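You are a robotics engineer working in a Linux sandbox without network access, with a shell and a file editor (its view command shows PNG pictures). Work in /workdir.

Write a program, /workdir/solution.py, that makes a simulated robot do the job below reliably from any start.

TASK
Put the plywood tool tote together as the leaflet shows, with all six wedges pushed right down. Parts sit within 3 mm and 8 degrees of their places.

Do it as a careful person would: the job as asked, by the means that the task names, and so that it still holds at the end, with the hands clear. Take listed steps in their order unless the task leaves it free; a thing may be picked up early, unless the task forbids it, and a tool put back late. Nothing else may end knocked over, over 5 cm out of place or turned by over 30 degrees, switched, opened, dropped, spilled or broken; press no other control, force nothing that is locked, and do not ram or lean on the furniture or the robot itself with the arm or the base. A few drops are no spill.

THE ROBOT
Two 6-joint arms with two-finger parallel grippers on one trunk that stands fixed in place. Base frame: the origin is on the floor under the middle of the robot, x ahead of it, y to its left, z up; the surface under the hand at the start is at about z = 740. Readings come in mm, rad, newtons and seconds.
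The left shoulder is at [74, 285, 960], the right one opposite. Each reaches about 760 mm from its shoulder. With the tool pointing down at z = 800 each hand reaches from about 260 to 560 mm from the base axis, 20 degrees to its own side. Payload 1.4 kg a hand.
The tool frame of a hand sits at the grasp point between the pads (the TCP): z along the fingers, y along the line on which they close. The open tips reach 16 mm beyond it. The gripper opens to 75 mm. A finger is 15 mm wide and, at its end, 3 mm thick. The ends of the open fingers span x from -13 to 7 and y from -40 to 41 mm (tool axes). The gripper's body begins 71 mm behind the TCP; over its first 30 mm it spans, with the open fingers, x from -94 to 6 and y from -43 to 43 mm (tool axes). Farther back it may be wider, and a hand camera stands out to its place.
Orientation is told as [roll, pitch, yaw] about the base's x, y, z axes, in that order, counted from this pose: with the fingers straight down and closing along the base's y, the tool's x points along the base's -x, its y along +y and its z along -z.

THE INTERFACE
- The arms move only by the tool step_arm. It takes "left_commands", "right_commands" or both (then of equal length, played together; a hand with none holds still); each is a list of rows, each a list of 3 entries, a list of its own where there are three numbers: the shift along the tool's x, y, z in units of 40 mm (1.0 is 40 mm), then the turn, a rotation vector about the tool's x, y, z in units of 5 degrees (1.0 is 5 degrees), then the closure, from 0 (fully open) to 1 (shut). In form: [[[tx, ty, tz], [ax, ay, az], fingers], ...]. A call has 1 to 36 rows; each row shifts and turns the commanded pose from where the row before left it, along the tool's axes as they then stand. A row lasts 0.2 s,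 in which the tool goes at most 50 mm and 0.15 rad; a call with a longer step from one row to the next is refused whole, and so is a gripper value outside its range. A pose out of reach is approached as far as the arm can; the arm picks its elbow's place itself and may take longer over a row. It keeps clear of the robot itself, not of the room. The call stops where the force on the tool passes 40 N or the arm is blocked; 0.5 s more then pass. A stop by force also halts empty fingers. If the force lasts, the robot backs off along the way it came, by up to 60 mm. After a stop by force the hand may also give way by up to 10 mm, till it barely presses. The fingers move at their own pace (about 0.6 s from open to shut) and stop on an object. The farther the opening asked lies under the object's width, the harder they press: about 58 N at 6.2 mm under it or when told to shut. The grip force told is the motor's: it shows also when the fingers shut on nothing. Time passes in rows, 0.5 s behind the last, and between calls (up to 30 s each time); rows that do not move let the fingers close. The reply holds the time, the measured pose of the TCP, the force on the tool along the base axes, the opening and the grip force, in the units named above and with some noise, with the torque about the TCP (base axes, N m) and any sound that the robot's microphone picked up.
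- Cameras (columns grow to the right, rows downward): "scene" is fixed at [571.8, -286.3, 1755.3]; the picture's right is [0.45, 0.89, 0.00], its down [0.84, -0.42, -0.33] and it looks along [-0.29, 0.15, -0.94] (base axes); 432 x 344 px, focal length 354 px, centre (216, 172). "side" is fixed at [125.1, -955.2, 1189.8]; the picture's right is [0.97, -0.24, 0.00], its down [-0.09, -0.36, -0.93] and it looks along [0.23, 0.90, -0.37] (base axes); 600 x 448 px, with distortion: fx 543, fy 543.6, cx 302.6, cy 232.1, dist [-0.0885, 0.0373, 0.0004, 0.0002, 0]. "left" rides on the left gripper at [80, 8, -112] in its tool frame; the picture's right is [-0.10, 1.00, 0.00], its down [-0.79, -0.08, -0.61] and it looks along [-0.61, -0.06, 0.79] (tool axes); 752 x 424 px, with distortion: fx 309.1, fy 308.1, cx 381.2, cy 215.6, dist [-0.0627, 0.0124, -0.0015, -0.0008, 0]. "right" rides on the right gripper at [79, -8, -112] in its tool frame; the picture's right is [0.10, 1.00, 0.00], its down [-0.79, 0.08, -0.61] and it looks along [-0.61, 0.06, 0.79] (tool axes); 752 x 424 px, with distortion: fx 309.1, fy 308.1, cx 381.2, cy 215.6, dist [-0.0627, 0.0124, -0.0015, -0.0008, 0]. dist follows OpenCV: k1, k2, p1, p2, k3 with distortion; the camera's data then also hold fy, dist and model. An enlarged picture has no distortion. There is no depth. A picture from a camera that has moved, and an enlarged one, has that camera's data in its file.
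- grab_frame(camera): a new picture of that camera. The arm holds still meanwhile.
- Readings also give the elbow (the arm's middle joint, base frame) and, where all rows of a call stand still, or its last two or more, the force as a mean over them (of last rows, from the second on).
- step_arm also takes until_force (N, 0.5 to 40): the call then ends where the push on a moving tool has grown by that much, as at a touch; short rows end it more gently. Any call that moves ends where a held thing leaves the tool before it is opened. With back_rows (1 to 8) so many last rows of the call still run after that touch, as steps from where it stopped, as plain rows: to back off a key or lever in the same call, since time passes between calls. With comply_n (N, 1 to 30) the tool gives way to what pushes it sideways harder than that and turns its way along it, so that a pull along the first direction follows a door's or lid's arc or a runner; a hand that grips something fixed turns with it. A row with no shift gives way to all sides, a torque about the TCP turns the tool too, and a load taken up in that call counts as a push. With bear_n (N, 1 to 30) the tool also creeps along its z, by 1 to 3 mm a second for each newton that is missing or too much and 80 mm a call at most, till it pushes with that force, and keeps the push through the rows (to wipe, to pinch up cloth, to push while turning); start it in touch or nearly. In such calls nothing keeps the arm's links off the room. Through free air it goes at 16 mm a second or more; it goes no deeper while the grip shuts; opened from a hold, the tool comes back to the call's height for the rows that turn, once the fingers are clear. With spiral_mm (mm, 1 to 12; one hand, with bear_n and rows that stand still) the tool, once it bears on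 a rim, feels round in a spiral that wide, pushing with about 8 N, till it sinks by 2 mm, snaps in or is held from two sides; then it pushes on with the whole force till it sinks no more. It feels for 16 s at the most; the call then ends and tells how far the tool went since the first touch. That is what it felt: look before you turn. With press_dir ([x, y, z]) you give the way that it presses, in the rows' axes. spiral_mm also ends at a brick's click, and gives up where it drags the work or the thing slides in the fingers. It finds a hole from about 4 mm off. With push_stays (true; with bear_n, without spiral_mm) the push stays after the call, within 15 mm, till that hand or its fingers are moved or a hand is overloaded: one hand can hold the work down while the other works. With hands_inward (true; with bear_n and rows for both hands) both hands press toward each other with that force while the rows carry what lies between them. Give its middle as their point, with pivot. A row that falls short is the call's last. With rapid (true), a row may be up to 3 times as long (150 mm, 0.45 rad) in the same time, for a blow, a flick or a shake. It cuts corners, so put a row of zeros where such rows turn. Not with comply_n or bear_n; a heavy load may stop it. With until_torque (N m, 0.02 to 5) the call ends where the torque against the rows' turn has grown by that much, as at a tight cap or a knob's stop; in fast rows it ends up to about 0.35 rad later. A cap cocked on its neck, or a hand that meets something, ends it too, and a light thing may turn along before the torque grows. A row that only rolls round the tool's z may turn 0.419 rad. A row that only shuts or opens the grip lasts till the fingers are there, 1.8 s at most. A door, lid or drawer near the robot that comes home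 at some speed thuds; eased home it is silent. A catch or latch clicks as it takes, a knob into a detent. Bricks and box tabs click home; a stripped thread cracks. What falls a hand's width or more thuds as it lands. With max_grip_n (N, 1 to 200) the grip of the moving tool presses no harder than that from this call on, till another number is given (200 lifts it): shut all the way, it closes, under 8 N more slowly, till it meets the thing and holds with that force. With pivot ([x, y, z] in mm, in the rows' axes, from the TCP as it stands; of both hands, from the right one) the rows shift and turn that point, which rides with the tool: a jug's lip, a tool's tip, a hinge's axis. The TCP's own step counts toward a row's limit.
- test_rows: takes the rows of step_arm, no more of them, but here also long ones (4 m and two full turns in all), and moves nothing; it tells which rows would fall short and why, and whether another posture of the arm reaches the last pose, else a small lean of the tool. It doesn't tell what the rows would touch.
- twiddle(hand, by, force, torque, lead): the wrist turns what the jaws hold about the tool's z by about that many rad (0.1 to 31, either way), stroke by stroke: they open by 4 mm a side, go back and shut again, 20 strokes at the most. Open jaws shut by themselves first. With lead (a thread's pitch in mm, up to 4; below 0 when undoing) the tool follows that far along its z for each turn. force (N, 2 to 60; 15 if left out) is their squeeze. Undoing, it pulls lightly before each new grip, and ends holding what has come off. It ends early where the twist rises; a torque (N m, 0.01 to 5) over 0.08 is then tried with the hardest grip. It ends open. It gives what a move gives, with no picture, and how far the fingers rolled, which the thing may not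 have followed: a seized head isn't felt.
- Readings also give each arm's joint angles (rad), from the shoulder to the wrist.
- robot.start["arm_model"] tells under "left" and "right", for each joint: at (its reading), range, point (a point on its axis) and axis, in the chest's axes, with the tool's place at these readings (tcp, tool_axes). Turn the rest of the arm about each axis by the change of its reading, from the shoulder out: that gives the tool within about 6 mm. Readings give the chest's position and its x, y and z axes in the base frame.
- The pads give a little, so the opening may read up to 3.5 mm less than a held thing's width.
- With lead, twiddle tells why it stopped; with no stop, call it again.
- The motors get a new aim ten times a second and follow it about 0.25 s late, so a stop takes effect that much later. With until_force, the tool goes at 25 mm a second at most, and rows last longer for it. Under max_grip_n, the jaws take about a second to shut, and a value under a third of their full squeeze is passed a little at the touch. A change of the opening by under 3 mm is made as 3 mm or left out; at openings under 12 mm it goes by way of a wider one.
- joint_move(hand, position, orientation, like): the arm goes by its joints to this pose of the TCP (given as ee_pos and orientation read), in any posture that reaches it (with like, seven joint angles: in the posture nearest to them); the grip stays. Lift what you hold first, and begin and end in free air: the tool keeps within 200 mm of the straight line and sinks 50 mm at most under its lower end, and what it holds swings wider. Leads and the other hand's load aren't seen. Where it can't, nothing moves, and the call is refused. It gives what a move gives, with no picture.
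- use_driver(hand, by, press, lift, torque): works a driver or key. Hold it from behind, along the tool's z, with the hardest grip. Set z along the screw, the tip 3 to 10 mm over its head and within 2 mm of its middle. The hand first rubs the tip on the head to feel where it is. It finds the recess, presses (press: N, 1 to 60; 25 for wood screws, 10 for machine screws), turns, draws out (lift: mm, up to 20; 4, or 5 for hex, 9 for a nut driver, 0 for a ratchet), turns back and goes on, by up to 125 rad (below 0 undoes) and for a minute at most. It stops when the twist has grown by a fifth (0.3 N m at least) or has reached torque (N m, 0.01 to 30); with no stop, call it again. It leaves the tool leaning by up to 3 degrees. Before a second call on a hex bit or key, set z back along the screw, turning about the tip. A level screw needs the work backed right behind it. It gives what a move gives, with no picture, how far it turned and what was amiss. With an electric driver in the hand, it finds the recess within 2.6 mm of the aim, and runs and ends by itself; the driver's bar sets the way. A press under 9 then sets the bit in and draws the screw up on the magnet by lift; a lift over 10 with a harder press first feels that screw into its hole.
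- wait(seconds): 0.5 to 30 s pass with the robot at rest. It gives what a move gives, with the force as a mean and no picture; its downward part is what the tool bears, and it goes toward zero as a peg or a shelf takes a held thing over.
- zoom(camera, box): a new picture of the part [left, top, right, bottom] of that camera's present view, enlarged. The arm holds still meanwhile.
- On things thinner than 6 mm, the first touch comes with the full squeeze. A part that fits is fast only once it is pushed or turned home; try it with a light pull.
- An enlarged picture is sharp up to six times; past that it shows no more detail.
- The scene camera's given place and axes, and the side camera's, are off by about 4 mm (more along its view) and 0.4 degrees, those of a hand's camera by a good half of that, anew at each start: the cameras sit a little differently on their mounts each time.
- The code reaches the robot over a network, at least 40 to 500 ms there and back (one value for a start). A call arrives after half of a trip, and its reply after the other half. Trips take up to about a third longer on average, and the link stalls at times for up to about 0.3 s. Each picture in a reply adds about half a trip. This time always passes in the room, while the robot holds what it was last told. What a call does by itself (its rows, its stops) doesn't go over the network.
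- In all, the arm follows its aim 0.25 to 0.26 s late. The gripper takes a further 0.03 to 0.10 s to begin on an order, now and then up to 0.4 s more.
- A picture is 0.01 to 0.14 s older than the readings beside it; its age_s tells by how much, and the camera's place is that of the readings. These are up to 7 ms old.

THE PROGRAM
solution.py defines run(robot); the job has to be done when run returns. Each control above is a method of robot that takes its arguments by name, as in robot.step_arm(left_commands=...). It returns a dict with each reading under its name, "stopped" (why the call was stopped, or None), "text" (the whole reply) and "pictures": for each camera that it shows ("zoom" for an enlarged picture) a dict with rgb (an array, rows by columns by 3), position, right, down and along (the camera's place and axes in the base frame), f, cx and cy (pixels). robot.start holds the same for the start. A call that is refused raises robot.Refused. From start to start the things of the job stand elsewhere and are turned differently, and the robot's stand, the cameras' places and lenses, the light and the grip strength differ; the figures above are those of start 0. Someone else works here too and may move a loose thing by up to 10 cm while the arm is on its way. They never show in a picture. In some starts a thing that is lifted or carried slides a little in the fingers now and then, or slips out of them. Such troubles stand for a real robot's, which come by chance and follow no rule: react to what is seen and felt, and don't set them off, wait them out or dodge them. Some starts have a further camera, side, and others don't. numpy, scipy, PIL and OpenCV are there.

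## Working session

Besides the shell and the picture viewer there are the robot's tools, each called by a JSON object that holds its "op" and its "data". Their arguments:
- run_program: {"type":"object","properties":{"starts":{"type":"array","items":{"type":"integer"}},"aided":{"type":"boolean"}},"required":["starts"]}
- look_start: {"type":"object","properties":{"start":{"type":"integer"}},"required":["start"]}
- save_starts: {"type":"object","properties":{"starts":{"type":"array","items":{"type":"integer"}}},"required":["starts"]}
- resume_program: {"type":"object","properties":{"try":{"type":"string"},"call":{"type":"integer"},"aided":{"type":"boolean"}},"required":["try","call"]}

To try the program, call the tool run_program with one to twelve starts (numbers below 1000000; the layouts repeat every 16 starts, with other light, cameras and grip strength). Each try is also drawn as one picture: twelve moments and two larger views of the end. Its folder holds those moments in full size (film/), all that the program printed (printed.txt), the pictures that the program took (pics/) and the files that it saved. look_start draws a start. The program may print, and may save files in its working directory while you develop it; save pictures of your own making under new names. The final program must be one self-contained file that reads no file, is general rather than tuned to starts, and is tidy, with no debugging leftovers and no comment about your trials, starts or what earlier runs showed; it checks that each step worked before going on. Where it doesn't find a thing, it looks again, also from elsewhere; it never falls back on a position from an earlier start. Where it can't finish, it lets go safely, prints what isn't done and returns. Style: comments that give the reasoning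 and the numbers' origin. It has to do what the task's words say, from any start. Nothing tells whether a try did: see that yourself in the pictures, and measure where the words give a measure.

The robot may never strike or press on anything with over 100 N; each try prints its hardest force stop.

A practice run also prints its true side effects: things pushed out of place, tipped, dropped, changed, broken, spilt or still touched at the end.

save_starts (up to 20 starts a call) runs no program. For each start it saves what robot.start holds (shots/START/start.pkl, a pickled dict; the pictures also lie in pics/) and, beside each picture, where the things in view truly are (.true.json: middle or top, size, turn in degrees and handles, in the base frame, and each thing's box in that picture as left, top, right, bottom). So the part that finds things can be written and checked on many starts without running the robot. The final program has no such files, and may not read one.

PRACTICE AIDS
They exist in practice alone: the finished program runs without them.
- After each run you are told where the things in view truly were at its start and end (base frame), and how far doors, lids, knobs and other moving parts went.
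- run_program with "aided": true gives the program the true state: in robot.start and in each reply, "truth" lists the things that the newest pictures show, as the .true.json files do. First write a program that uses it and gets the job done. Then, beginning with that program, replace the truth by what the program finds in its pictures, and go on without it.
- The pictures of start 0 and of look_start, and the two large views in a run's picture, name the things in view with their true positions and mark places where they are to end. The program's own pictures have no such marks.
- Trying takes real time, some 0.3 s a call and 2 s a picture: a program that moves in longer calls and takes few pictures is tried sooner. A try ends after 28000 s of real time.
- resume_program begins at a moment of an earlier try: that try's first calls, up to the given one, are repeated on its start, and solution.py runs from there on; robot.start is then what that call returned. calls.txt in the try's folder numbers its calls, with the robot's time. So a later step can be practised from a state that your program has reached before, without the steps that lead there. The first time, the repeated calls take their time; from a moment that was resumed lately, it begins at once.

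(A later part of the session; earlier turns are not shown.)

```bash
cd /workdir; cat src/e_arm.py
```

```text
# ---------------------------------------------------------------------------
# The robot's own shape, in tool axes, measured in pictures of it
# ---------------------------------------------------------------------------

FINGERTIP = 16.0        # beyond the TCP
# Sections of a finger: z, x of the flat side, x of the web's edge, inner and outer y.
FINGER_CUTS = np.array([(16, 5.1, -6.6, 0, 3.1), (-11, 5.5, -30.9, 1, 7.9), (-50, 6.4, -62.6, 3, 23.2)])


def finger_shape(sign):
    rings = [box(web, flat, sign * inner, sign * outer, z, z) for z, flat, web, inner, outer in FINGER_CUTS]
    base = box(-96, 7, sign * 3, sign * 24, -66, -50)
    shape = Shape([np.vstack(rings[:2]), np.vstack(rings[1:]), base], 3, least=4)
    # Only the long edges near the tip are sharp enough to be fitted.
    e = shape.edge
    shape.edge = e[(np.abs(e[:, 5]) > 0.3) & (e[:, 2] > np.where(e[:, 0] > 0, -50, -30))]
    return shape


def finger_points():
    """Points on both faces of the finger on the +y side, 8 mm apart at most so that no ply slips between."""
    back = np.array([-16, -9, -2, 4, 11, 20, 30, 41, 48, 53, 63])
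    webs = np.array([-7, -13, -19, -25, -32, -40, -50, -63, -78, -96, -96])
    points = []
    for z, web in zip(-back, webs):
        flat, inner, outer = (np.interp(-z, -FINGER_CUTS[:, 0], FINGER_CUTS[:, i]) for i in (1, 3, 4))
        points += [(x, y, z) for x in np.linspace(web, flat, int((flat - web) / 8) + 2) for y in (inner, outer)]
    return np.array(points)


FINGERS = [finger_shape(1), finger_shape(-1)]
FINGER_POINTS = finger_points()
PALM = Shape([box(-96, 8, -45, 45, -88, -63), box(-73, -15, -27, 27, -195, -88)])
STALK = Shape([box(-15, 72, -10, 10, -126, -116), box(71, 102, -19, 19, -137, -105)])
# Rails, motor, stalk and camera as balls: x, y, z, radius.
PALM_BALLS = np.array([(x, y, -76, 13) for x in np.linspace(-85, -4, 6) for y in np.linspace(-33, 33, 5)] +
                      [(-44, 0, z, 31) for z in (-105, -130, -155, -180)] + [(-84, 0, -95, 16)] +
                      [(x, 0, -121, 11) for x in (-5, 15, 35, 55)] + [(87, y, -121, 18) for y in (-8, 8)])


def hand_balls(opening, count):
    """Centres (count, m, 3) and radii (m) of a hand's balls in tool axes; the fingers' are points."""
    finger = FINGER_POINTS + np.broadcast_to(opening, count)[:, None, None] * Y / 2
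    centres = np.concatenate([finger, finger * (1, -1, 1), np.tile(PALM_BALLS[:, :3], (count, 1, 1))], 1)
    return centres, np.r_[np.zeros(2 * len(FINGER_POINTS)), PALM_BALLS[:, 3]]


# Upper arm, forearm and wrist, each with x along it from its first joint and y along that joint's axis.
LINKS = [Shape([box(-45, 305, -42, 42, -38, 38)]), Shape([box(0, 285, -38, 38, -35, 50)]),
         Shape([box(0, 107, -34, 34, -30, 97)])]
# The beam that carries the arms, with their two mounts and the post of the head.
TRUNK = Shape([box(-80, 165, -432, 432, -165, -110), box(-80, -10, -35, 35, -110, 600),
               box(10, 115, 245, 355, -110, 0), box(10, 115, -355, -245, -110, 0)])


# ---------------------------------------------------------------------------
# An arm: where its hand truly is, and how it is moved
# ---------------------------------------------------------------------------

STIFFNESS = np.array([80, 80, 80, 10, 10, 10.0])        # N m/rad, from pressing on the table
# Shaking the aim by a little more than each joint's friction lag keeps the joints
# from sticking. The signs make neighbouring joints cancel at the TCP.
SHAKE = np.array([0.55, 1.5, -1.0, 1.2, -1.2, 1.1]) * DEG
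LEAD = np.array([0.1, 0.2, 0.3, 0.1, 0.1, 0.1]) * DEG       # what a shaken joint still trails by as it goes
SHIFT_TURN = np.r_[1, 1, 1, DEG, DEG, DEG]
# The error between read and true pose: usual value and spread of each group of six
# numbers, from fitting the hand cameras' poses in many postures.
ERRORS = np.array([
    (np.r_[0, 0, 0, 0, -0.8, 0] * SHIFT_TURN, np.r_[5, 4, 2.5, 0.3, 0.4, 0.4] * SHIFT_TURN),    # the arm's foot
    (np.zeros(6), np.r_[0.5, 0.6, 0.8, 1.3, 2, 2.7] * DEG),                                     # joint zeros
    (np.r_[0.15, 0.04, 0.03, 0.4, 0.6, 0.35] * DEG, np.r_[0.1, 0.02, 0.02, 0.15, 0.25, 0.2] * DEG),     # give per N m
    (np.r_[0.14, 0, 0, 0.06, 0.04, 0.04] * DEG, np.r_[0.06, 0.01, 0.01, 0.03, 0.04, 0.04] * DEG),       # play
    (np.zeros(6), np.r_[0.7, 0.7, 1, 0.25, 0.25, 0.25] * SHIFT_TURN),                           # the hand on the wrist
    (np.zeros(6), np.r_[0.6, 0.6, 0.6, 0.13, 0.13, 0.13] * SHIFT_TURN)])                        # the rest, near here
HERE = slice(30, 36)


def holding_torques(q):
    """What the motors need to carry the arm (N m); the masses are estimates."""
    T, points, axes = forward(q, np.zeros(3))
    places = np.stack([points[..., 1:3, :].mean(-2), points[..., 2:4, :].mean(-2), points[..., 4, :],
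                       T[..., :3, :] @ (-44, 0, -105, 1)], -2)
    masses = np.array([1.2, 1.0, 0.5, 0.9]) * (np.array([1, 2, 3, 5]) >= np.arange(6)[:, None])
    moments = masses @ places - masses.sum(1)[:, None] * points
    return 9.81e-3 * (cross(moments, Z) * axes).sum(-1)


def link_frames(q, foot):
    """Frames of the three LINKS: (..., 3, 4, 4)."""
    _, points, axes = forward(q, foot)
    x = points[..., 2:5, :] - points[..., 1:4, :]
    x /= norm(x, axis=-1, keepdims=True)
    y = axes[..., 1:4, :]
    T = np.zeros(x.shape[:-1] + (4, 4))
    T[..., :3, :] = np.stack([x, y, cross(x, y), points[..., 1:4, :]], -1)
    T[..., 3, 3] = 1
    return T


def camera_pose(data):
    u, _, v = np.linalg.svd(np.array([data["right"], data["down"], data["along"]]).T)
    return pose(data["position"], u @ v)


def eased(count):
    """count steps from 0 to 1 that begin and end at half pace."""
    pace = np.ones(count)
    pace[[0, -1]] = 0.5
    return np.cumsum(pace) / pace.sum()


class Arm:
    def __init__(self, robot, side):
        start = robot.start
        self.robot, self.side, self.other = robot, side, None
        self.sign = 1 if side == "left" else -1
        self.foot = np.array(start["chest position"]) + np.array(start["arm_model"][side]["point"][0]) * (1, 1, 0)
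        self.error, self.doubt = ERRORS[:, 0].flatten(), np.diag(ERRORS[:, 1].flatten() ** 2)
        self.hand = Body(side + " hand", PALM, margin=2)
        self.camera = Body(side, None, inv(self.read_pose(start)) @ camera_pose(start["pictures"][side]), self.hand)
        self.fingers = [Body("finger", shape, parent=self.hand, margin=1) for shape in FINGERS]
        self.stalk = Body("stalk", STALK, parent=self.hand, margin=3)
        self.links = [Body("link", shape, margin=8) for shape in LINKS]
        self.bodies = [self.hand, self.stalk] + self.fingers + self.links
        self.q = self.aim = inverse(self.read_pose(start), self.foot)
        self.bias = np.zeros(6)     # what the aim has to lie beyond the angles wanted
        self.push = np.zeros(6)     # and what it lies farther still, to press on something
        self.opening, self.held, self.grasp = 75.0, None, None
        self.lie = None             # the held part's pose in the hand when that was last surely known
        self.goal, self.tries = None, 0     # the seat that the held part is meant for, and how often that was tried
        self.way_out = None         # in a tight place, the pose to which the hand can go straight back
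        self.failures = []          # poses at which a move has failed
        self.busy = False           # holding something down, or about to set a part in
        self.note(start)
        # The open fingers, always in view, show how the camera sits on the hand.
        fingers = [Body("finger", finger.shape, finger.T) for finger in self.fingers]
        fit = Fit([Picture(start["pictures"][side], self.camera)], fingers, fingers, {self.camera: loose(2.3, 0.23)})
        if not fit.agrees(fingers, 60, 0.6):
            fit.undo()

    def read_pose(self, reply):
        R = Rotation.from_euler("xyz", reply[self.side + "_orientation"]).as_matrix()
        return pose(reply[self.side + "_ee_pos"], R @ TOOL_DOWN)

    def note(self, reply):
        """Takes in new readings. What pictures told about the error just here fades with the way gone."""
        q = inverse(self.read_pose(reply), self.foot)
        gone = np.abs(q - self.q).max()
        if gone > 0.15 * DEG:
            kept = 0.85 * np.exp(-gone / (25 * DEG))
            self.error[HERE] *= kept
            self.doubt[HERE] *= kept
            self.doubt[:, HERE] *= kept
            self.doubt[HERE, HERE] += (1 - kept ** 2) * np.diag(ERRORS[5, 1] ** 2)
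        self.q, self.gap = q, reply[self.side + "_finger_gap"]
        for finger, sign in zip(self.fingers, (1, -1)):
            finger.local = pose(Y * sign * self.gap / 2)
        self.show(q, self.aim - q)
        if self.held and self.held.shape is BAR:
            self.follow_roll()

    def follow_roll(self):
        """A bar that is held by two opposite edges may roll onto a pair of faces at any time; the gap tells which."""
        if 12 < self.gap < self.grasp["width"] - 2:
            self.grasp["width"], axis = (20, Y) if self.gap > 17.5 else (16, Z)
            closing = self.lie[1, :3]
            turn = pose(R=rot(X * np.arcsin(cross(closing, axis * np.sign(closing @ axis))[0])))
            self.grasp["T"], self.lie = turn @ self.grasp["T"], self.lie @ inv(turn)
            if self.held:
                self.held.local = self.lie

    def show(self, q, strain=0):
        """Puts the arm's bodies where they are at these readings."""
        self.hand.T = self.true_pose(q, strain)
        for link, T in zip(self.links, link_frames(q + self.error[6:12], self.foot)):
            link.T = T

    def _model(self, q, strain):
        base, zeros, give, play, wrist, here = self.error.reshape(6, 6)
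        torque = STIFFNESS * strain + holding_torques(q)
        slack = np.tanh(torque / (STIFFNESS * 0.25 * DEG))      # play is taken up within a quarter degree of strain
        q = q + zeros - give * torque - play * slack
        T = twisted(np.eye(4), base, self.foot) @ forward(q, self.foot)[0] @ pose(wrist[:3], rot(wrist[3:]))
        T[..., :3, :3] = rot(here[3:]) @ T[..., :3, :3]
        T[..., :3, 3] += here[:3]
        return T, q, torque, slack

    def true_pose(self, q, strain=0):
        return self._model(q, strain)[0]

    def _slopes(self):
        """How the hand's twist depends on the error's numbers."""
        T, q, torque, slack = self._model(self.q, self.aim - self.q)
        J = jacobian(q, self.foot)
        return np.hstack([loose(1, 1 / DEG, None, self.foot - T[:3, 3]), J, -J * torque, -J * slack,
                          loose(1, 1 / DEG, T), np.eye(6)])

    def looseness(self):
        H = self._slopes()
        return np.linalg.cholesky(H @ self.doubt @ H.T)

    def learn(self, basis, z, spread):
        """A Kalman step: a fit has found the hand at basis @ z from where it was thought to be."""
        gain = self.doubt @ self._slopes().T @ np.linalg.inv(basis).T
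        self.error = self.error + gain @ z
        self.doubt = self.doubt - gain @ (np.eye(6) - spread) @ gain.T
        self.show(self.q, self.aim - self.q)

    def reach(self, T, rounds=1):
        """The readings at which the hand truly is at the poses T; NaN where it is too far."""
        wanted = inverse(T, self.foot)
        q = wanted - self.error[6:12]
        for _ in range(rounds):
            q = q + wanted - inverse(self.true_pose(q, self.bias), self.foot)
        return q

    def angles(self, T):
        q = self.reach(T, 3)
        if not spare(q) > -3 * DEG:
            raise Trouble(f"the {self.side} hand can't reach {T[:3, 3].round()}")
        return q

    def run(self, path):
        """Plays aims, one a row. Returns why it was stopped, or None."""
        poses = [forward(self.aim, self.foot)[0]]
        for a, b in zip([self.aim] + list(path), path):
            step = difference(forward(b, self.foot)[0], poses[-1])
            count = int(max(norm(step[:3]) / 45, norm(step[3:]) / 0.135)) + 1     # a tenth under a row's limits
            poses += list(forward(a + np.outer(np.arange(1, count + 1) / count, b - a), self.foot)[0])
        steps = [inv(a) @ b for a, b in zip(poses, poses[1:])]
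        rows = [[(s[:3, 3] / 40).tolist(), (rotvec(s) / (5 * DEG)).tolist(), 1 - self.opening / 75] for s in steps]
        for first in range(0, len(rows), 36):
            reply = self.robot.step_arm(**{self.side + "_commands": rows[first:first + 36]})
            self.aim = inverse(poses[min(first + 36, len(rows))], self.foot)
            self.note(reply)
            self.other.note(reply)
            if reply["stopped"] or "out of reach" in reply["text"]:
                self.reset_aim(self.read_pose(reply))
                return reply["stopped"] or f"the {self.side} hand has fallen short of its aim"
        return None

    def reset_aim(self, T):
        """After a stop or a row that fell short the aim is unknown; a move by the joints to where the hand is sets it anew."""
        self.aim = inverse(T, self.foot)
        try:
            orientation = Rotation.from_matrix(T[:3, :3] @ TOOL_DOWN).as_euler("xyz")
            self.note(self.robot.joint_move(hand=self.side, position=T[:3, 3].tolist(), orientation=orientation.tolist()))
        except self.robot.Refused:
            pass

    def follow(self, corners, room):
        """Moves by the joints through the corners. The arm trails by over a row and so cuts
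        them; that is why it goes more slowly where room(angles) is scarce."""
        corners = np.array([self.q] + list(corners))
        fine = np.vstack([corners[:1]] + [np.linspace(a, b, 9)[1:] for a, b in zip(corners, corners[1:])])
        poses = forward(fine, self.foot)[0]
        steps = np.array([difference(b, a) for a, b in zip(poses, poses[1:])])
        rows = np.maximum(norm(steps[:, :3], axis=1) / 40, norm(steps[:, 3:], axis=1) / 0.125)
        rows = np.r_[0, np.cumsum(rows / np.clip(room((fine[1:] + fine[:-1]) / 2) / 30, 0.3, 1))]
        self.bias = self.bias * np.exp(-rows[-1] / 15)
        at = eased(int(rows[-1]) + 2) * rows[-1]
        path = np.stack([np.interp(at, rows, column) for column in fine.T], 1)
        return self.run([q + self.allowance(q) for q in path])

    def allowance(self, q):
        """What the aim has to lie beyond the angles q for the soft joints to get there with their load."""
        if not self.held:
            return self.bias
        lever = forward(q, self.foot)[0][:3, :3] @ apply(self.held.local, self.held.shape.middle)
        return self.bias + self.yielding(q, WEIGHTS[self.held.shape] * Z, lever)

    def yielding(self, q, force, lever):
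        """How far the joints give under a force that acts at lever from the TCP."""
        return jacobian(q, self.foot).T @ np.r_[force, cross(lever, force)] / 1000 / STIFFNESS

    def line(self, T, pace=20.0, shake=0.0, calm=0, force=np.zeros(3), point=None):
        """Moves straight to the true pose T at pace mm a row, shaking the aim by a share of SHAKE;
        calm more rows let the shaking die down there. It then presses at the point with force (N)."""
        start = self.hand.T
        way = difference(T, start)
        count = int(max(norm(way[:3]), 300 * norm(way[3:])) / pace) + 1
        path = [self.angles(twisted(start, way * share)) for share in eased(count)]
        path = np.array(path + path[-1:] * (calm + bool(shake)))
        push = self.yielding(path[-1], force, FINGERTIP * T[:3, 2] if point is None else point - T[:3, 3])
        J = jacobian(path[-1], self.foot)
        # The soft wrist needs an aim far beyond the touch; at 120 mm or 20 degrees the robot calls it blocked.
        push /= max(1, norm(J[:3] @ push) / 85, norm(J[3:] @ push) / (14 * DEG))
        swings = np.r_[np.full(count, shake), np.linspace(shake, 0.2 * shake, calm), [0] * bool(shake)]
        swings *= (-1) ** np.arange(len(path))
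        rising = np.minimum(np.arange(1, len(path) + 1) / min(max(count, 4), len(path)), 1)
        pushes, self.push = self.push + np.outer(rising, push - self.push), push
        lead = np.outer(np.arange(len(path)) < count, LEAD * np.tanh((path[-1] - self.q) / (0.4 * DEG)))
        return self.run(path + self.allowance(path[-1]) + np.outer(swings, SHAKE) + lead + pushes)

    def stir(self, axis, radius):
        """Takes the aim twice round a circle about the axis, as one feels for an opening."""
        rows = np.arange(1, 21)
        size = np.minimum(np.minimum(rows, rows[-1] - rows) / 3, 1)
        spoke = radius * unit(cross(axis, X + Z))       # neither an upright nor a level axis lies along this
        circle = [np.r_[rot(axis * row * np.pi / 4) @ spoke, 0, 0, 0] for row in rows]
        swings = np.linalg.solve(jacobian(self.q, self.foot), np.transpose(circle)).T + np.outer((-1) ** rows, SHAKE)
        return self.run(self.aim + size[:, None] * swings)

    def settle(self, T, miss, tries=3):
        """Comes to rest at T, again and again till miss() is under 1."""
        for _ in range(tries):
            stopped = self.line(T, 10, 1.0, 6)
            if stopped:
                return stopped
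            if miss() < 1:
                break
            if norm(self.hand.T[:3, 3] - T[:3, 3]) > 12:        # twice what friction and load explain
                return "the hand has met something"
            # What is left is part load and part chance, so only a share of it goes into the bias.
            self.bias = np.clip(self.bias + 0.7 * (self.angles(T) - self.q), -1.5 * DEG, 1.5 * DEG)
        return None

    def relax(self):
        """Takes the strain out, so that nothing springs when the fingers open."""
        self.push = np.zeros(6)
        return self.run([(self.aim + self.q) / 2, self.q + self.allowance(self.q)])

    def set_opening(self, opening):
        self.opening = opening
        return self.run([self.aim])

    def has_hold(self):
        return -3.8 < self.gap - self.grasp["width"] < 2        # the pads give by up to 3.5 mm

    def balls(self, q, opening, load=True):
        """The arm at angles q (n, 6) as balls: centres (n, m, 3) and radii (m)."""
        T, q = self._model(np.atleast_2d(q), 0)[:2]
        local, radii = hand_balls(opening, len(q))
        if load and self.held:
            outline = apply(self.held.local, self.held.shape.outline)
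            local = np.concatenate([local, np.tile(outline, (len(q), 1, 1))], 1)
            radii = np.r_[radii, np.zeros(len(outline))]
        _, joints, axes = forward(q, self.foot + self.error[:3])
        along = np.linspace(0.2, 1, 5)[:, None]
        links = [joints[:, None, 1] + (0.5 + along / 2) * (joints[:, None, 2] - joints[:, None, 1]),
                 joints[:, None, 2] + along * (joints[:, None, 3] - joints[:, None, 2]),
                 joints[:, None, 4] + 62 * axes[:, None, 4]]
        return np.concatenate([carried(T, local)] + links, 1), np.r_[radii, np.full(11, 45.0)]
```

```bash
cd /workdir; cat src/j_work.py
```

```text
# ---------------------------------------------------------------------------
# Taking a part and setting it in
# ---------------------------------------------------------------------------

IN_PLANE = np.array([1, 0, 1, 0, 1, 0])     # the pads square a part up; only these ways can it lie off between them


def offsets(part, way, up=0.0):
    """How far the part's key points lie short of their seat, and how they lie beside the way there."""
    gaps = apply(way.at(), way.keys) + up * Z - apply(part.T, way.keys)
    short = gaps @ way.direction()
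    return short, gaps - np.outer(short, way.direction())


class Worker(Planner):
    # Seeing the part

    def views(self, arm, part, eyes, points, whole, get):
        """Pictures for placing a part: a wedge needs an enlarged one, the other parts fill the view as it is."""
        pictures = [get(arm.camera)] if whole or part.shape is not WEDGE else []
        if part.shape is WEDGE:
            pictures.append(get(arm.camera, corners_of([part]), 32))
        return pictures + [get(eye, points, 45) for eye in eyes]

    def place(self, pictures, part, guesses):
        """Fits all that is in view. The part has few edges beside the rest, so it also gets a search of its own
        from each guess (a pose on its parent and its looseness) till one fits well; later ones have to do clearly better."""
        part.local, basis = guesses[0]
        fit = self.fit(pictures, {part: basis}, 3)
        best = joint = (fit.seen(part)[1] + 0.03, part.local)
        for k, (part.local, looseness) in enumerate(guesses):
            count, share = Fit(pictures, [part], self.hiders(), {part: looseness}, 4).seen(part)
            best = max(best, (share * (count > 0.6 * fit.seen(part)[0]) - 0.07 * k, part.local), key=lambda b: b[0])
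            if best[0] > 0.8:
                break
        part.local = best[1]
        return fit if best is joint else self.fit(pictures, {part: basis / 3}, 1)

    def is_plausible(self, fit, bodies):
        """Where things are right, 60 % or more of their edges are found, and elsewhere some 30 %."""
        count, share = fit.seen(*bodies)
        return count < 12 or share > 0.42

    def check_seen(self, fit, bodies, name):
        if not self.is_plausible(fit, bodies):
            raise Trouble(f"the {name} is not where it should be")

    def sight(self, arm, part, whole):
        """Places the hand and a part that it is about to take."""
        play = ((0.6, 0.4, 0.3), (1, 1, 2)) if part.shape is WEDGE else ((1, 0.3, 0), (0.1, 0, 0.2))
        pictures = self.views(arm, part, [], None, whole, self.picture)
        fit = self.fit(pictures, {part: loose(*play, part.T)} if part.parent and part.home is None else {}, 3)
        if part.shape is WEDGE and not self.is_plausible(fit, [part]):
            self.lose(part)
        self.check_seen(fit, [part], part.name)

    def in_hand(self, arm, slip):
        """How a held part may lie between the pads: it slides by slip mm and swings about the fingertips.
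        The bar, held by two edges, may also have rolled a little."""
        part = arm.held
        basis = loose((slip, 0.3, slip), (0.6, 1.5 * slip, 0.7), arm.hand.T, apply(arm.hand.T, FINGERTIP * Z) - part.T[:3, 3])
        return np.hstack([basis, loose(0, (2 * slip, 0, 0), part.T)]) if arm.grasp["width"] > 21 else basis

    def watch(self, arm, eyes=(), points=None, whole=False, slip=0.8):
        """Places the held part and what is round it, by the hand's own camera and the other eyes."""
        part, meant = arm.held, arm.grasp["T"]
        if not arm.has_hold():
            raise Trouble(f"the {part.name} has slipped out")
        off = difference(inv(arm.lie @ meant), np.eye(4))
        local = arm.lie if part.shape is BAR else inv(meant @ twisted(np.eye(4), off * IN_PLANE))
        pictures = self.views(arm, part, eyes, points, whole, self.picture)
        fit = self.place(pictures, part, [(local, self.in_hand(arm, slip)), (local, self.in_hand(arm, 5))])
        # The hand's own camera gives the same picture each time, with the same error in depth, which mustn't add up.
        if eyes or norm(apply(part.local, part.shape.corners) - apply(local, part.shape.corners), axis=1).max() > 2:
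            arm.lie = part.local
        say("     in hand", (difference(inv(part.local @ meant), np.eye(4)) / SHIFT_TURN).round(1), fit.seen(part))
        return fit

    def inspect(self, arm, part, seat, eyes=()):
        """Places a part that has been let go, as it was left or in its seat. Returns whether it is right in."""
        way = seat.facing(part)
        if arm is None:
            arm = max(self.arms, key=lambda a: a.sign * part.T[1, 3] - 1000 * bool(a.held))
            self.hand_view(arm, apply(part.T, part.shape.outline), 150 + part.shape.radius)
        gap = min(norm(way.at()[:3, 3] - part.T[:3, 3]), 20)
        basis = loose(1 + np.abs(way.direction()) * gap / 3, 1.5 + gap / 3)
        points = self.focus(way, part, 0)
        if sum(self.count_seen(p, part) for p in self.views(arm, part, eyes, points, False, self.imagined)) < 20:
            self.hand_view(arm, apply(part.T, part.shape.outline), 150)
        pictures = self.views(arm, part, eyes, points, False, self.picture)
        seated = way.local if part.parent else way.at()
        fit = self.place(pictures, part, [(part.local, basis), (seated, loose(1, 1.5))])
        short, beside = offsets(part, way)
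        say("   left at", short.round(1), (beside @ way.on.T[:3, :3]).round(1).tolist(),
            (difference(part.T, way.at())[3:] @ way.on.T[:3, :3] / DEG).round(1), fit.seen(part))
        if not fit.agrees([part], 10, 0.42):
            self.lose(part)
            raise Trouble(f"the {part.name} hasn't stayed where it was put")
        if part.parent is None:     # one picture tells its height badly, but it lies on the table
            part.T = twisted(way.at(), difference(part.T, way.at()) * (1, 1, 0, 0, 0, 1))
        # Well within the task's 3 mm and 8 degrees; a wedge has to be down to what a picture can tell.
        return (short.max() < (1.0 if part.shape is WEDGE else 1.8) and short.min() > -3 and
                norm(beside, axis=1).max() < 2.8 and norm(difference(part.T, way.at())[3:]) < 6 * DEG)

    def focus(self, way, part, gate):
        """What an enlarged picture has to show of the part and its seat."""
        keys = np.vstack([apply(way.at(short), way.keys) for short in (gate - 16, gate + 10)])
        return np.vstack([keys - 40 * Z, keys + 25 * Z]) if part.shape is BAR else np.vstack([keys, corners_of([part])])

    # Taking

    def make_room(self, arm, hands):
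        """Sends the other arm away if it is near any of these poses."""
        angles = np.array([arm.angles(T) for T in hands])
        if not arm.other.busy and self.room(arm, angles, arm.other.bodies, table=False).min() < 28:
            self.park(arm.other)

    def withdraw(self, arm):
        """Takes the hand out of a tight place, by the way that was noted on going in."""
        way_out, arm.way_out, arm.busy = arm.way_out, None, False
        if way_out is not None:
            if arm.push.any():
                arm.relax()
            must(arm.line(way_out, 10, 0.5))

    def close_on(self, arm, part, grasp):
        """Brings the open fingers round the part, by sight, and shuts them."""
        def hand(back=0.0):
            return backed(part.T @ grasp["come"], back)

        def slip():
            return inv(hand()) @ arm.hand.T

        def miss():
            return np.abs((apply(slip(), FINGERTIP * Z) - FINGERTIP * Z) / (2.0, 1.5, 2.5)).max()

        arm.opening, arm.grasp = grasp["span"] + GAPE, grasp.copy()
        arm.grasp["T"], arm.grasp["width"] = grasp["come"], grasp["span"]
        arm.failures.append(hand())     # till it has worked
        self.make_room(arm, [hand(), hand(grasp["depth"])])
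        self.travel(arm, arm.angles(hand(grasp["depth"] + HOVER)))
        self.sight(arm, part, True)
        if self.rate_taking(arm, part, np.array([grasp]), 1.0)[0] == np.inf:
            raise Trouble(f"the {part.name} can't be taken as planned")
        arm.way_out = hand(grasp["depth"] + HOVER)
        must(arm.line(hand(grasp["depth"] + 3), 15, 1.0, 3))
        self.sight(arm, part, False)
        for _ in range(2):
            must(arm.settle(hand(), miss))
            self.sight(arm, part, False)
            say("take miss", round(miss(), 2), difference(slip(), np.eye(4)) / SHIFT_TURN)
            if miss() < 1.2:
                break
        arm.lie = inv(grasp["come"] @ twisted(np.eye(4), difference(slip(), np.eye(4)) * IN_PLANE))
        arm.set_opening(0)
        say("gap", arm.gap)
        if part.shape is BAR:
            arm.follow_roll()
        if not arm.has_hold():
            arm.set_opening(grasp["span"] + GAPE)
            self.doubted.add(part)
            raise Trouble(f"the fingers have missed the {part.name}")
        arm.failures.pop()

    def take(self, arm, part, grasp, lift):
        self.close_on(arm, part, grasp)
        part.parent, part.local, part.home = arm.hand, arm.lie, None
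        arm.held, arm.way_out = part, None
        if lift:
            must(arm.line(shifted(arm.hand.T, lift * Z), 6, 0.6))
        self.watch(arm, slip=1.0 if grasp["span"] == grasp["width"] else 2.0)

    # Setting in

    def best_way(self, arm, seat):
        """The way into the seat that suits the part as it really lies in the hand, or None."""
        grasp = np.array([arm.grasp])
        grasp["T"], grasp["span"] = inv(arm.held.local), grasp["width"] + 4 * (grasp["width"] > 21)
        for allow in (0.0, 1.0):
            best = (np.inf, None)
            for way in seat.ways():
                if way.cost < best[0]:
                    best = min(best, (self.rate_seating(arm, arm.held, way, grasp, allow)[0], way), key=lambda b: b[0])
            if best[1]:
                return best[1]
        return None

    def bring(self, arm, seat):
        """Carries the held part to just before its seat, with a look from higher up on the way in case
        someone has moved things. Returns the way in, or None if there is none with this grip."""
        def waiting(way, up):
            return shifted(way.at(way.depth + 15), up * Z + (1 + up / 20) * way.aside()) @ inv(arm.held.local)

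        way = self.best_way(arm, seat)
        if way is None or seat.part is arm.held:        # the latter is in its seat already, but not right in
            return way
        self.make_room(arm, [waiting(way, 0), way.at(way.left) @ inv(arm.held.local)])
        for up in (60, 85, 40):
            q = arm.reach(waiting(way, up), 2)
            if spare(q) > 0 and self.room(arm, q, self.obstacles(arm, other=False))[0] > 15:
                self.travel(arm, q)
                self.check_seen(self.watch(arm, whole=True), self.group(seat.on), seat.on.name)
                way = self.best_way(arm, seat)
                break
        if way:
            self.travel(arm, arm.angles(waiting(way, 0)))
            arm.way_out = waiting(way, 0)
        return way

    def footholds(self, arm, margin):
        """Angles that have the shut fingertips 18 mm over the floor, between its feet. Room between
        the ends is scarce, so the poses with the best margin(angles) are varied over a few rounds."""
        low, high = np.array([(-np.pi, 0, -np.pi, -60, -48), (np.pi, 60 * DEG, np.pi, 60, 48)])
        numbers = self.random.uniform(low, high, (1500, 5))
        for _ in range(4):
            azimuth, lean, spin, x, y = numbers.T
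            T = np.tile(np.eye(4), (len(x), 1, 1))
            T[:, :3, :3] = Rotation.from_euler("ZYZ", np.c_[azimuth, np.pi - lean, spin]).as_matrix()
            T[:, :3, 3] = apply(self.floor.T, np.c_[x, y, np.full(len(x), DECK_Z + 18)])
            q = arm.reach(backed(T, FINGERTIP))
            able = spare(q) > 10 * DEG
            if not able.any():
                return q[able]
            q, margins = q[able], margin(q[able])
            best = numbers[able][np.argsort(-np.minimum(margins, 4))[:40]]
            numbers = np.clip(np.repeat(best, 8, 0) + self.random.normal(0, 0.04 * (high - low), (8 * len(best), 5)), low - (9, 0, 9, 0, 0), high + (9, 0, 9, 0, 0))
        return q

    def helper_for(self, arm, way, gate):
        """Brings the other hand to where its camera best shows how the held part meets the gate. For an end
        it also holds the floor down, which is too light to stay put. Returns the further cameras to use."""
        part, other, holds = arm.held, arm.other, way.kind == "end"
        across = np.eye(3) - 0.7 * np.outer(way.direction(), way.direction())

        def doubt():
            pictures = self.views(arm, part, [other.camera], self.focus(way, part, gate), True, self.imagined)
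            shown = self.in_view(pictures)
            fit = Fit(pictures, shown, self.hiders(), self.freedoms(pictures, shown, {part: self.in_hand(arm, 2)}), 0)
            spreads = fit.doubt_between(part, way.on, apply(part.T, way.keys), fit.foreseen())
            return np.sqrt(np.linalg.eigvalsh(across @ spreads @ across).max())

        def margin(qs):
            centres, radii = other.balls(qs, other.opening)
            apart = clearance(centres, radii, ghosts, 50, table=False).min(1)
            return np.minimum(clearance(centres, radii, bodies).min(1) - (11 if holds else 25), (apart - 30) / 2)

        if way.kind not in ("end", "side", "divider", "bar", "wedge"):     # the other seats are roomy
            return []
        ghosts = []     # the working arm all along its way
        for short in np.linspace(way.left, gate + 15, 2 + int(gate / 80)):
            arm.show(arm.angles(way.at(short) @ inv(part.local)))
            ghosts += [Body("", body.shape, body.T) for body in arm.bodies + [part]]
        arm.show(arm.q, arm.aim - arm.q)
        bodies, other.opening = self.obstacles(other), 0 if holds else 75
        middle = self.focus(way, part, gate).mean(0)
        options = self.footholds(other, margin) if holds else self.viewpoints(other, middle, 200, 460, 15)
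        q = self.best_of(other, options, lambda qs: margin(qs) > 0, lambda: 8 * doubt(), 20)
        if q is None:
            say("no helper")
            self.park(other)
            return [self.scene]
        self.travel(other, q)
        self.fit([self.picture(other.camera)], tries=3)
        say("doubt with other", doubt())
        if holds:
            height = apply(inv(self.floor.T), apply(other.hand.T, FINGERTIP * Z))[2] - DECK_Z
            other.busy, other.way_out = True, shifted(other.hand.T, 8 * Z)
            down = shifted(other.hand.T, -height * Z)
            must(other.line(down, 6))
            must(other.line(down, force=-14 * Z, shake=0.5, calm=3))
        return [other.camera]

    def feed(self, arm, way):
        """Lines the held part up before each gate, eases it through, and pushes it home. Returns the further cameras used."""
        part = arm.held
        up = 4.0 * (way.kind == "end")      # an end is lined up clear of the table, where nothing drags it
        lead = 3.5 * (way.kind in ("end", "bar"))       # a tongue may still stick on its chamfer

        def hand(short, aside=0.0 * Z):
            return shifted(way.at(short), aside) @ inv(part.local)

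        def miss():
            beside = offsets(part, way, up)[1] * (1, 1, 0.3 if up else 1)
            return norm(beside, axis=1).max() / (1.6 if part.shape in (BAR, END) else 1.2)

        def look(gate, whole=False):
            fit = self.watch(arm, eyes, self.focus(way, part, gate), whole)
            self.check_seen(fit, self.group(way.on), way.on.name)
            short, beside = offsets(part, way)
            say("   at", short.round(1), (beside @ way.on.T[:3, :3]).round(1).tolist(),
                (difference(part.T, way.at())[3:] @ way.on.T[:3, :3] / DEG).round(1), "bias", (arm.bias / DEG).round(1))
            return short.max()

        def push(short, newtons, aside=0.0 * Z, pace=4):
            point = apply(way.at(short), way.keys).mean(0)
            must(arm.line(hand(short, aside), pace, 1.0, 3, newtons * way.direction() - 3 * Z * bool(up), point))

        def passes(gate):
            for _ in range(3):
                must(arm.settle(hand(gate + 5.5, up * Z), miss))
                look(gate)
                if miss() < 1:
                    break
            if up:
                must(arm.line(hand(gate + 7, -1.5 * Z), 3, 0.8, 2))
                push(gate + 7, 0)
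                push(gate - 14, 4)
            else:
                push(gate - lead - 7, 0, pace=3)
            aside = np.zeros(3)
            for radius in (2.5, 3.5, 5):
                if look(gate) < gate - lead - 2.5:
                    return True
                # It has met the rim. Pressed on lightly, it is slid toward the opening and round it.
                aside = np.clip(aside + offsets(part, way)[1].mean(0), -6, 6)
                push(gate - lead - 1, 2.5, aside)
                must(arm.stir(way.direction(), radius))
                say("   stirred", radius, aside.round(1))
            return look(gate) < gate - lead - 2.5

        arm.busy = True
        gates = [gate for gate in way.gates if way.left + 3 < gate < offsets(part, way)[0].max() + 6]
        eyes = self.helper_for(arm, way, (gates + [0])[0])
        look((gates + [0])[0], True)
        for gate in gates:
            if way.kind == "bar" and gate != gates[0]:
                # Borne on the window's sill, the bar adds more to the tote's hold on the table than to its drag.
                for short in np.linspace(gates[0] - 15, gate + 20, 5)[1:]:
                    must(arm.line(hand(short, -3 * Z), 8, 0.8, 1))
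                    if look(gates[0]) > short + 20:
                        raise Trouble("the bar drags the tote along")
                eyes = self.helper_for(arm, way, gate)
                look(gate)
            if not any(passes(gate) for _ in range(3)):
                raise Trouble(f"the {part.name} doesn't go in")
        beyond = 0.0
        for newtons in [0] if way.left else way.pushes:
            push(way.left - beyond, newtons)
            short = look(0)
            if (-0.8 if part.shape is BAR else -np.inf) < short < 0.8:
                break
            beyond += short * (part.shape is BAR)       # it has no stop, and friction holds it back
        arm.relax()
        if way.depth and short > way.gates[-1] - 2.5:
            raise Trouble(f"the {part.name} isn't far enough in to be let go")
        return eyes

    def let_go(self, arm, way):
        part = arm.held
        part.ride_on(way.on if way.on.shape else None)
        arm.held, arm.way_out = None, backed(arm.hand.T, arm.grasp["depth"] + 15)
        arm.set_opening(arm.grasp["width"] + GAPE)
        self.withdraw(arm)

    def press(self, part, seat, newtons):
        """Presses the middle of the part's top down with shut fingertips. Returns the arm that did, if one can."""
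        way, top = seat.facing(part), np.array([0, 0, part.shape.high[2]])
        turns = Rotation.from_euler("ZYZ", self.random.uniform((-np.pi, 130 * DEG, -np.pi), (np.pi, np.pi, np.pi), (900, 3))).as_matrix()
        # Leaning fingertips touch with the lowest side of their 12 x 6 mm end.
        touch = np.c_[np.tanh(-4 * turns[:, 2, :2]) * (5, 2.5) - (0.7, 0), np.full(len(turns), FINGERTIP)]

        def hands(T, up):
            poses = np.tile(np.eye(4), (len(turns), 1, 1))
            poses[:, :3, :3], poses[:, :3, 3] = turns, apply(T, top) + up * Z - (turns @ touch[..., None])[..., 0]
            return poses

        costs = []
        for arm in self.arms:
            stages = [(hands(way.at(), 3), 0.0), (hands(part.T, 25), 0.0)]
            costs.append(self.rate(arm, stages, self.obstacles(arm, [part], other=False), 0.3) + 3 * (1 + turns[:, 2, 2]) +
                         0.1 * np.nan_to_num(travel_time(arm.reach(stages[1][0]), arm.q)))
        which, k = np.unravel_index(np.argmin(costs), (2, len(turns)))
        if costs[which][k] == np.inf:
            return None
        arm = self.arms[which]
        say("PRESS", arm.side, newtons, "lean", round(angle_between(turns[k, :, 2], -Z) / DEG), round(costs[which][k], 1))
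        arm.opening = 0
        self.make_room(arm, [hands(part.T, 0)[k]])
        self.travel(arm, arm.angles(hands(part.T, 25)[k]))
        self.inspect(arm, part, seat)
        arm.way_out, over = hands(part.T, 30)[k], hands(part.T, 5)[k]
        must(arm.settle(over, lambda: norm((arm.hand.T @ (*touch[k], 1) - over @ (*touch[k], 1))[:2]) / 1.5))
        must(arm.line(hands(part.T, 0)[k], 3, 0.8))
        for force in (2, newtons):
            must(arm.line(hands(way.at(), 0)[k], 4, 0.8, 3, -force * Z, apply(way.at(), top)))
        self.withdraw(arm)
        return arm
```

```bash
cd /workdir; cat src/k_job.py
```

```text
# ---------------------------------------------------------------------------
# Finding again what has been moved or dropped
# ---------------------------------------------------------------------------

class Finder(Worker):
    def close_views(self, points):
        """Close pictures of the points: from above, and then from each free hand."""
        yield self.picture(self.scene, points, 60)
        for arm in sorted(self.arms, key=lambda a: -a.sign * points[:, 1].mean()):
            try:
                if not arm.held:
                    self.hand_view(arm, points, 200)
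                    yield self.picture(arm.camera, points, 60)
            except Trouble:
                pass

    def is_there(self, part):
        for picture in self.close_views(apply(part.T, part.shape.outline)):
            count, share = self.fit([picture]).seen(part)
            if count >= 25 and not 0.4 < share < 0.6:
                return share > 0.5
        return True

    def find_in_seat(self, part):
        """Looks whether a part that has gone from beside an open seat has dropped into it, or part of the way."""
        seats = [seat for step in self.steps for seat in step if seat.shape is part.shape and not seat.part]
        seat = min(seats, key=lambda seat: norm(seat.at()[:3, 3] - part.T[:3, 3]), default=None)
        if seat is None or norm(seat.at()[:3, 3] - part.T[:3, 3]) > seat.depth + 40:
            return False
        way, before = seat.facing(part), part.T
        guesses = [before] + [way.at(short) for short in np.arange(0, min(seat.depth, 60), 8)]
        points = np.vstack([apply(T, part.shape.outline) for T in (before, way.at())])
        for picture in itertools.islice(self.close_views(points), 1, None):
            found = []
            for part.T in guesses:
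                fit = Fit([picture], [part], self.hiders() + [part], {part: loose(1.2 + 2.5 * np.abs(way.direction()), 3)}, 3)
                if fit.agrees([part], 25, 0.65) and offsets(part, way)[0].max() < seat.depth:
                    found.append((fit.score, part.T))
            if found:
                part.T = max(found, key=lambda f: f[0])[1]
                part.ride_on(seat.on)
                self.things.append(part)
                seat.part, seat.tries = part, 0
                return True
        part.T = before
        return False

    def find_on_table(self, part):
        """Looks for a panel or the bar round where it was, standing or lying."""
        area = around(part.T[:3, 3], 200)
        for picture in itertools.chain([self.overview()], self.hand_views(area, 165)):
            for R, height in LIES[part.shape]:
                part.T = pose((*part.T[:2, 3], TABLE + height), R)
                if self.spot(picture, [part], area, (0, 2 * np.pi)):
                    return
        raise Trouble(f"the {part.name} is not to be found")

    def take_stock(self):
        overview = self.overview()
        for root in [self.floor, self.block, self.rest] + self.of(HOLDER):
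            group = [root] + [thing for thing in self.group(root) if thing is not root]
            fit = self.fit([self.picture(self.scene, corners_of(group), 40)], {root: on_table(3, 1.5)})
            if not fit.agrees(group, 30, 0.5) and not fit.agrees([root], 30, 0.6):
                area, turns = around(root.T[:3, 3], 130), heading(root.T) + np.array([-60, 60]) * DEG
                if not any(self.spot(picture, group, area, turns)
                           for picture in itertools.chain([overview], self.hand_views(area, 165))):
                    raise Trouble(f"the {root.name} is not to be seen")
        for part in [thing for thing in self.things if thing in self.doubted and thing.shape in GRASPS]:
            if part is not self.floor and not any(arm.held is part for arm in self.arms) and not self.is_there(part):
                say("LOST", part.name, part.T[:3, 3].round())
                self.lose(part)
        while self.missing:
            part = self.missing[0]
            if part.shape is WEDGE:     # the search for one may have turned up another as well
                count = 7 - sum(other.shape is WEDGE for other in self.missing)
                if len(self.of(WEDGE)) < count and not self.find_in_seat(part):
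                    self.find_wedges(part.T[:3, 3], count)
            elif not self.find_in_seat(part):
                self.find_on_table(part)
            say("FOUND", self.things[-1].name, self.things[-1].T[:3, 3].round(), self.things[-1].T[2, :3].round(1))
            self.missing.pop(0)
        self.doubted = set()


# ---------------------------------------------------------------------------
# The whole job
# ---------------------------------------------------------------------------

# A smooth run takes some 40 steps; these limits only end one that gets nowhere.
MOST_STEPS, MOST_TROUBLES, MOST_IN_A_ROW = 200, 25, 4


class Job(Finder):
    upset = 0       # steps that have gone wrong in a row
    troubles = 0    # and in all

    def take_next(self):
        part, seat, cost, arm, grasp, way = self.next_move()
        say("=====", seat.kind, seat.at()[:3, 3].round(), "part", part.T[:3, 3].round(), arm.side, round(cost, 1), "left", way.left, "ask", way.cost,
            "lean", round(angle_between((way.at() @ grasp["T"])[:3, 2], -Z) / DEG), "w", grasp["width"])
        arm.goal, arm.tries = seat, 0
        self.take(arm, part, grasp, 66 if part.parent is self.floor and part.shape is not WEDGE else 32)

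    def set_down(self, arm):
        """Puts what the arm holds into the seat that it is meant for or, failing that, where it can be taken anew."""
        part, arm.tries = arm.held, arm.tries + 1
        if arm.tries == 3 and arm.goal.kind == "wedge":     # what it is to hold may have slid over its hole
            for seat in self.steps[4] if arm.goal.on is self.bar else self.steps[0]:
                if seat.part:
                    seat.part.home = None
        places = self.places_to_lay(part.shape)
        for seat in itertools.chain([arm.goal] * (arm.tries <= 2), *(places if arm.tries <= 3 else places[::-1])):
            way = self.bring(arm, seat)
            if way:
                break
        else:
            raise Trouble(f"the {part.name} can't be put anywhere")
        say("  way", way.kind, "left", way.left, "ask", way.cost)
        arm.failures.append(way.at() @ inv(part.local))     # till it has worked
        eyes = self.feed(arm, way)
        arm.failures.pop()
        self.let_go(arm, way)
        for other in itertools.chain(*self.steps):
            if other is seat:
                seat.part, seat.tries = part, seat.tries * (seat.part is part)
            elif other.part is part:
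                other.part = None
        right_in = self.inspect(arm, part, seat, eyes)
        self.withdraw(arm.other)
        if seat.part and right_in and not (way.left and part.shape is WEDGE):      # that one hasn't been pushed yet
            part.home = seat.facing(part).local
        if seat.kind == "block" and not right_in and offsets(part, seat.facing(part))[0].max() > 4:
            self.inspect(self.press(part, seat, 4), part, seat)

    def drive_home(self, seat):
        """Works on a part that is in its seat but not right in. If that is of no use, it is taken out again."""
        part, seat.tries = seat.part, seat.tries + 1
        pushed_by_hand = seat.kind in ("end", "bar")
        if seat.tries > len(seat.pushes) and not pushed_by_hand:
            seat.part = None
        elif self.inspect(None if pushed_by_hand else self.press(part, seat, seat.pushes[seat.tries - 1]), part, seat):
            part.home = seat.facing(part).local
        elif pushed_by_hand:
            plan = self.plan([part], [seat], 0.6).get((part, seat))
            if plan is None:
                raise Trouble(f"the {part.name} can't be pushed right in")
            _, arm, grasp, _ = plan
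            arm.goal, arm.tries = seat, 0
            self.take(arm, part, grasp, 0)

    def drag_back(self):
        """Slides the tote back to where its floor lay, which leaves the hands most room and reach.
        It is drawn by a tenon, or by an end once that is wedged."""
        way = difference(self.floor_place, self.floor.T)
        moves = [twisted(self.floor.T, way * share) @ inv(self.floor.T) for share in (0.5, 1)]
        handles = [self.floor] + [seat.part for seat in self.steps[0] if all(wedge.is_done() for wedge in self.steps[1])]
        options = []
        for arm, part in itertools.product(self.arms, handles):
            grasps = GRASPS[part.shape]
            hands, wide = part.T @ grasps["T"], grasps["width"] + GAPE
            stages = [(backed(move @ hands, back), wide) for move in moves for back in (0, grasps["depth"] + 15)]
            costs = (self.rate_taking(arm, part, grasps, 0.3) + grasps["cost"] + self.shunning(arm, hands) +
                     self.rate(arm, stages, self.obstacles(arm, self.group(self.floor), other=False), 0.3))
            options.append((costs.min(), arm, part, grasps[costs.argmin()]))
        cost, arm, part, grasp = min(options, key=lambda option: option[0])
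        say("DRAG", way[:2].round(), round(way[5] / DEG), arm.side, part.name, round(cost, 1))
        if cost == np.inf:
            return
        self.close_on(arm, part, grasp)
        before = arm.hand.T
        stopped = arm.line(moves[-1] @ before, 6, 0.6, 3)
        arm.relax()
        gone = difference(arm.hand.T @ inv(before) @ self.floor.T, self.floor.T)
        self.floor.T = twisted(self.floor.T, gone * (1, 1, 0, 0, 0, 1))
        arm.way_out = backed(arm.hand.T, grasp["depth"] + 15)
        arm.set_opening(grasp["width"] + GAPE)
        self.withdraw(arm)
        must(stopped)
        self.take_stock()

    def regroup(self):
        """Gets the hands out of the work and looks at the whole bench again."""
        for arm in self.arms:
            if arm.held and arm.gap < 4:
                part, arm.held = arm.held, None
                self.lose(part)
            elif arm.held and not arm.has_hold():       # it has turned in the fingers, and is only laid down
                arm.grasp["width"], arm.tries = arm.gap + 1, 3
        for arm in sorted(self.arms, key=lambda a: a.held is None):
            self.withdraw(arm)
        self.take_stock()
        way = difference(self.floor_place, self.floor.T)
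        if (norm(way[:3]) > 25 or abs(way[5]) > 12 * DEG) and not any(arm.held for arm in self.arms):
            self.drag_back()

    def review(self):
        """A last look at the tote from either side. Returns whether every part is still in its place."""
        for arm in self.arms:
            points = corners_of(self.group(self.floor))
            self.hand_view(arm, points[arm.sign * (points[:, 1] - self.floor.T[1, 3]) > 0], 240)
        self.doubted &= set(self.group(self.floor))
        if self.doubted:
            say("DOUBTED", [(t.name, t.T[:3, 3].round()) for t in self.doubted])
            self.take_stock()
        return not self.open_seats()

    def step(self):
        """Does the next thing that there is to do. Returns whether the tote is finished."""
        holding = [arm for arm in self.arms if arm.held]
        unfinished = [seat for seat in self.open_seats() if seat.part]
        if not self.steps:
            self.survey()
            self.steps = self.seats()
        elif self.upset:
            self.regroup()
        elif holding:
            self.set_down(holding[0])
        elif unfinished:
            self.drive_home(unfinished[0])
        elif not self.open_seats():
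            return self.review()
        elif self.doubted:
            say("DOUBTED", [(t.name, t.T[:3, 3].round()) for t in self.doubted])
            self.regroup()
        else:
            self.take_next()
        return False

    def attempt(self, action):
        """Runs the action and notes whether it has gone wrong; a fit that breaks down counts as that, too."""
        try:
            result, self.upset = action(), 0
            return result
        except (Trouble, self.robot.Refused, ValueError) as trouble:
            say("TROUBLE", trouble)
            print(f"Hitch: {trouble}.")
            self.upset, self.troubles = self.upset + 1, self.troubles + 1
            return None

    def stand_down(self):
        """Lays down what is still held, and takes the hands away."""
        for arm in self.arms * 3:
            self.attempt(lambda: self.withdraw(arm))
            if arm.held and arm.gap > 4:
                arm.tries = max(arm.tries, 3)
                self.attempt(lambda: self.set_down(arm))
        for arm in self.arms:
            if arm.held:        # no place will take it: it is lowered onto whatever is under it
                drop = next(mm for mm in range(0, 900, 2) if clearance(
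                    corners_of([arm.held])[None] - mm * Z, np.zeros(len(arm.held.shape.corners)), self.obstacles(arm)).min() < 3)
                self.attempt(lambda: arm.line(shifted(arm.hand.T, -drop * Z), 6))
                arm.held.ride_on(None)
                arm.held = None
                self.attempt(lambda: arm.set_opening(75))
        for arm in self.arms * 2:
            self.attempt(lambda: self.park(arm, 105))

    def work(self):
        finished = False
        for _ in range(MOST_STEPS):
            finished = self.attempt(self.step)
            if finished or self.upset >= MOST_IN_A_ROW or self.troubles >= MOST_TROUBLES:
                break
        self.stand_down()
        if finished:
            print("The tote is together and all six wedges are down.")
        else:
            left = [seat.kind for step in self.steps for seat in step if not seat.is_done()]
            left = [kind for k, kind in enumerate(left) if kind != "bar" or "bar" in left[:k]]
            print("Not done: " + (", ".join(left) or "the last check" if self.steps else "the parts were not all found") + ".")


def run(robot):
    Job(robot).work()
```

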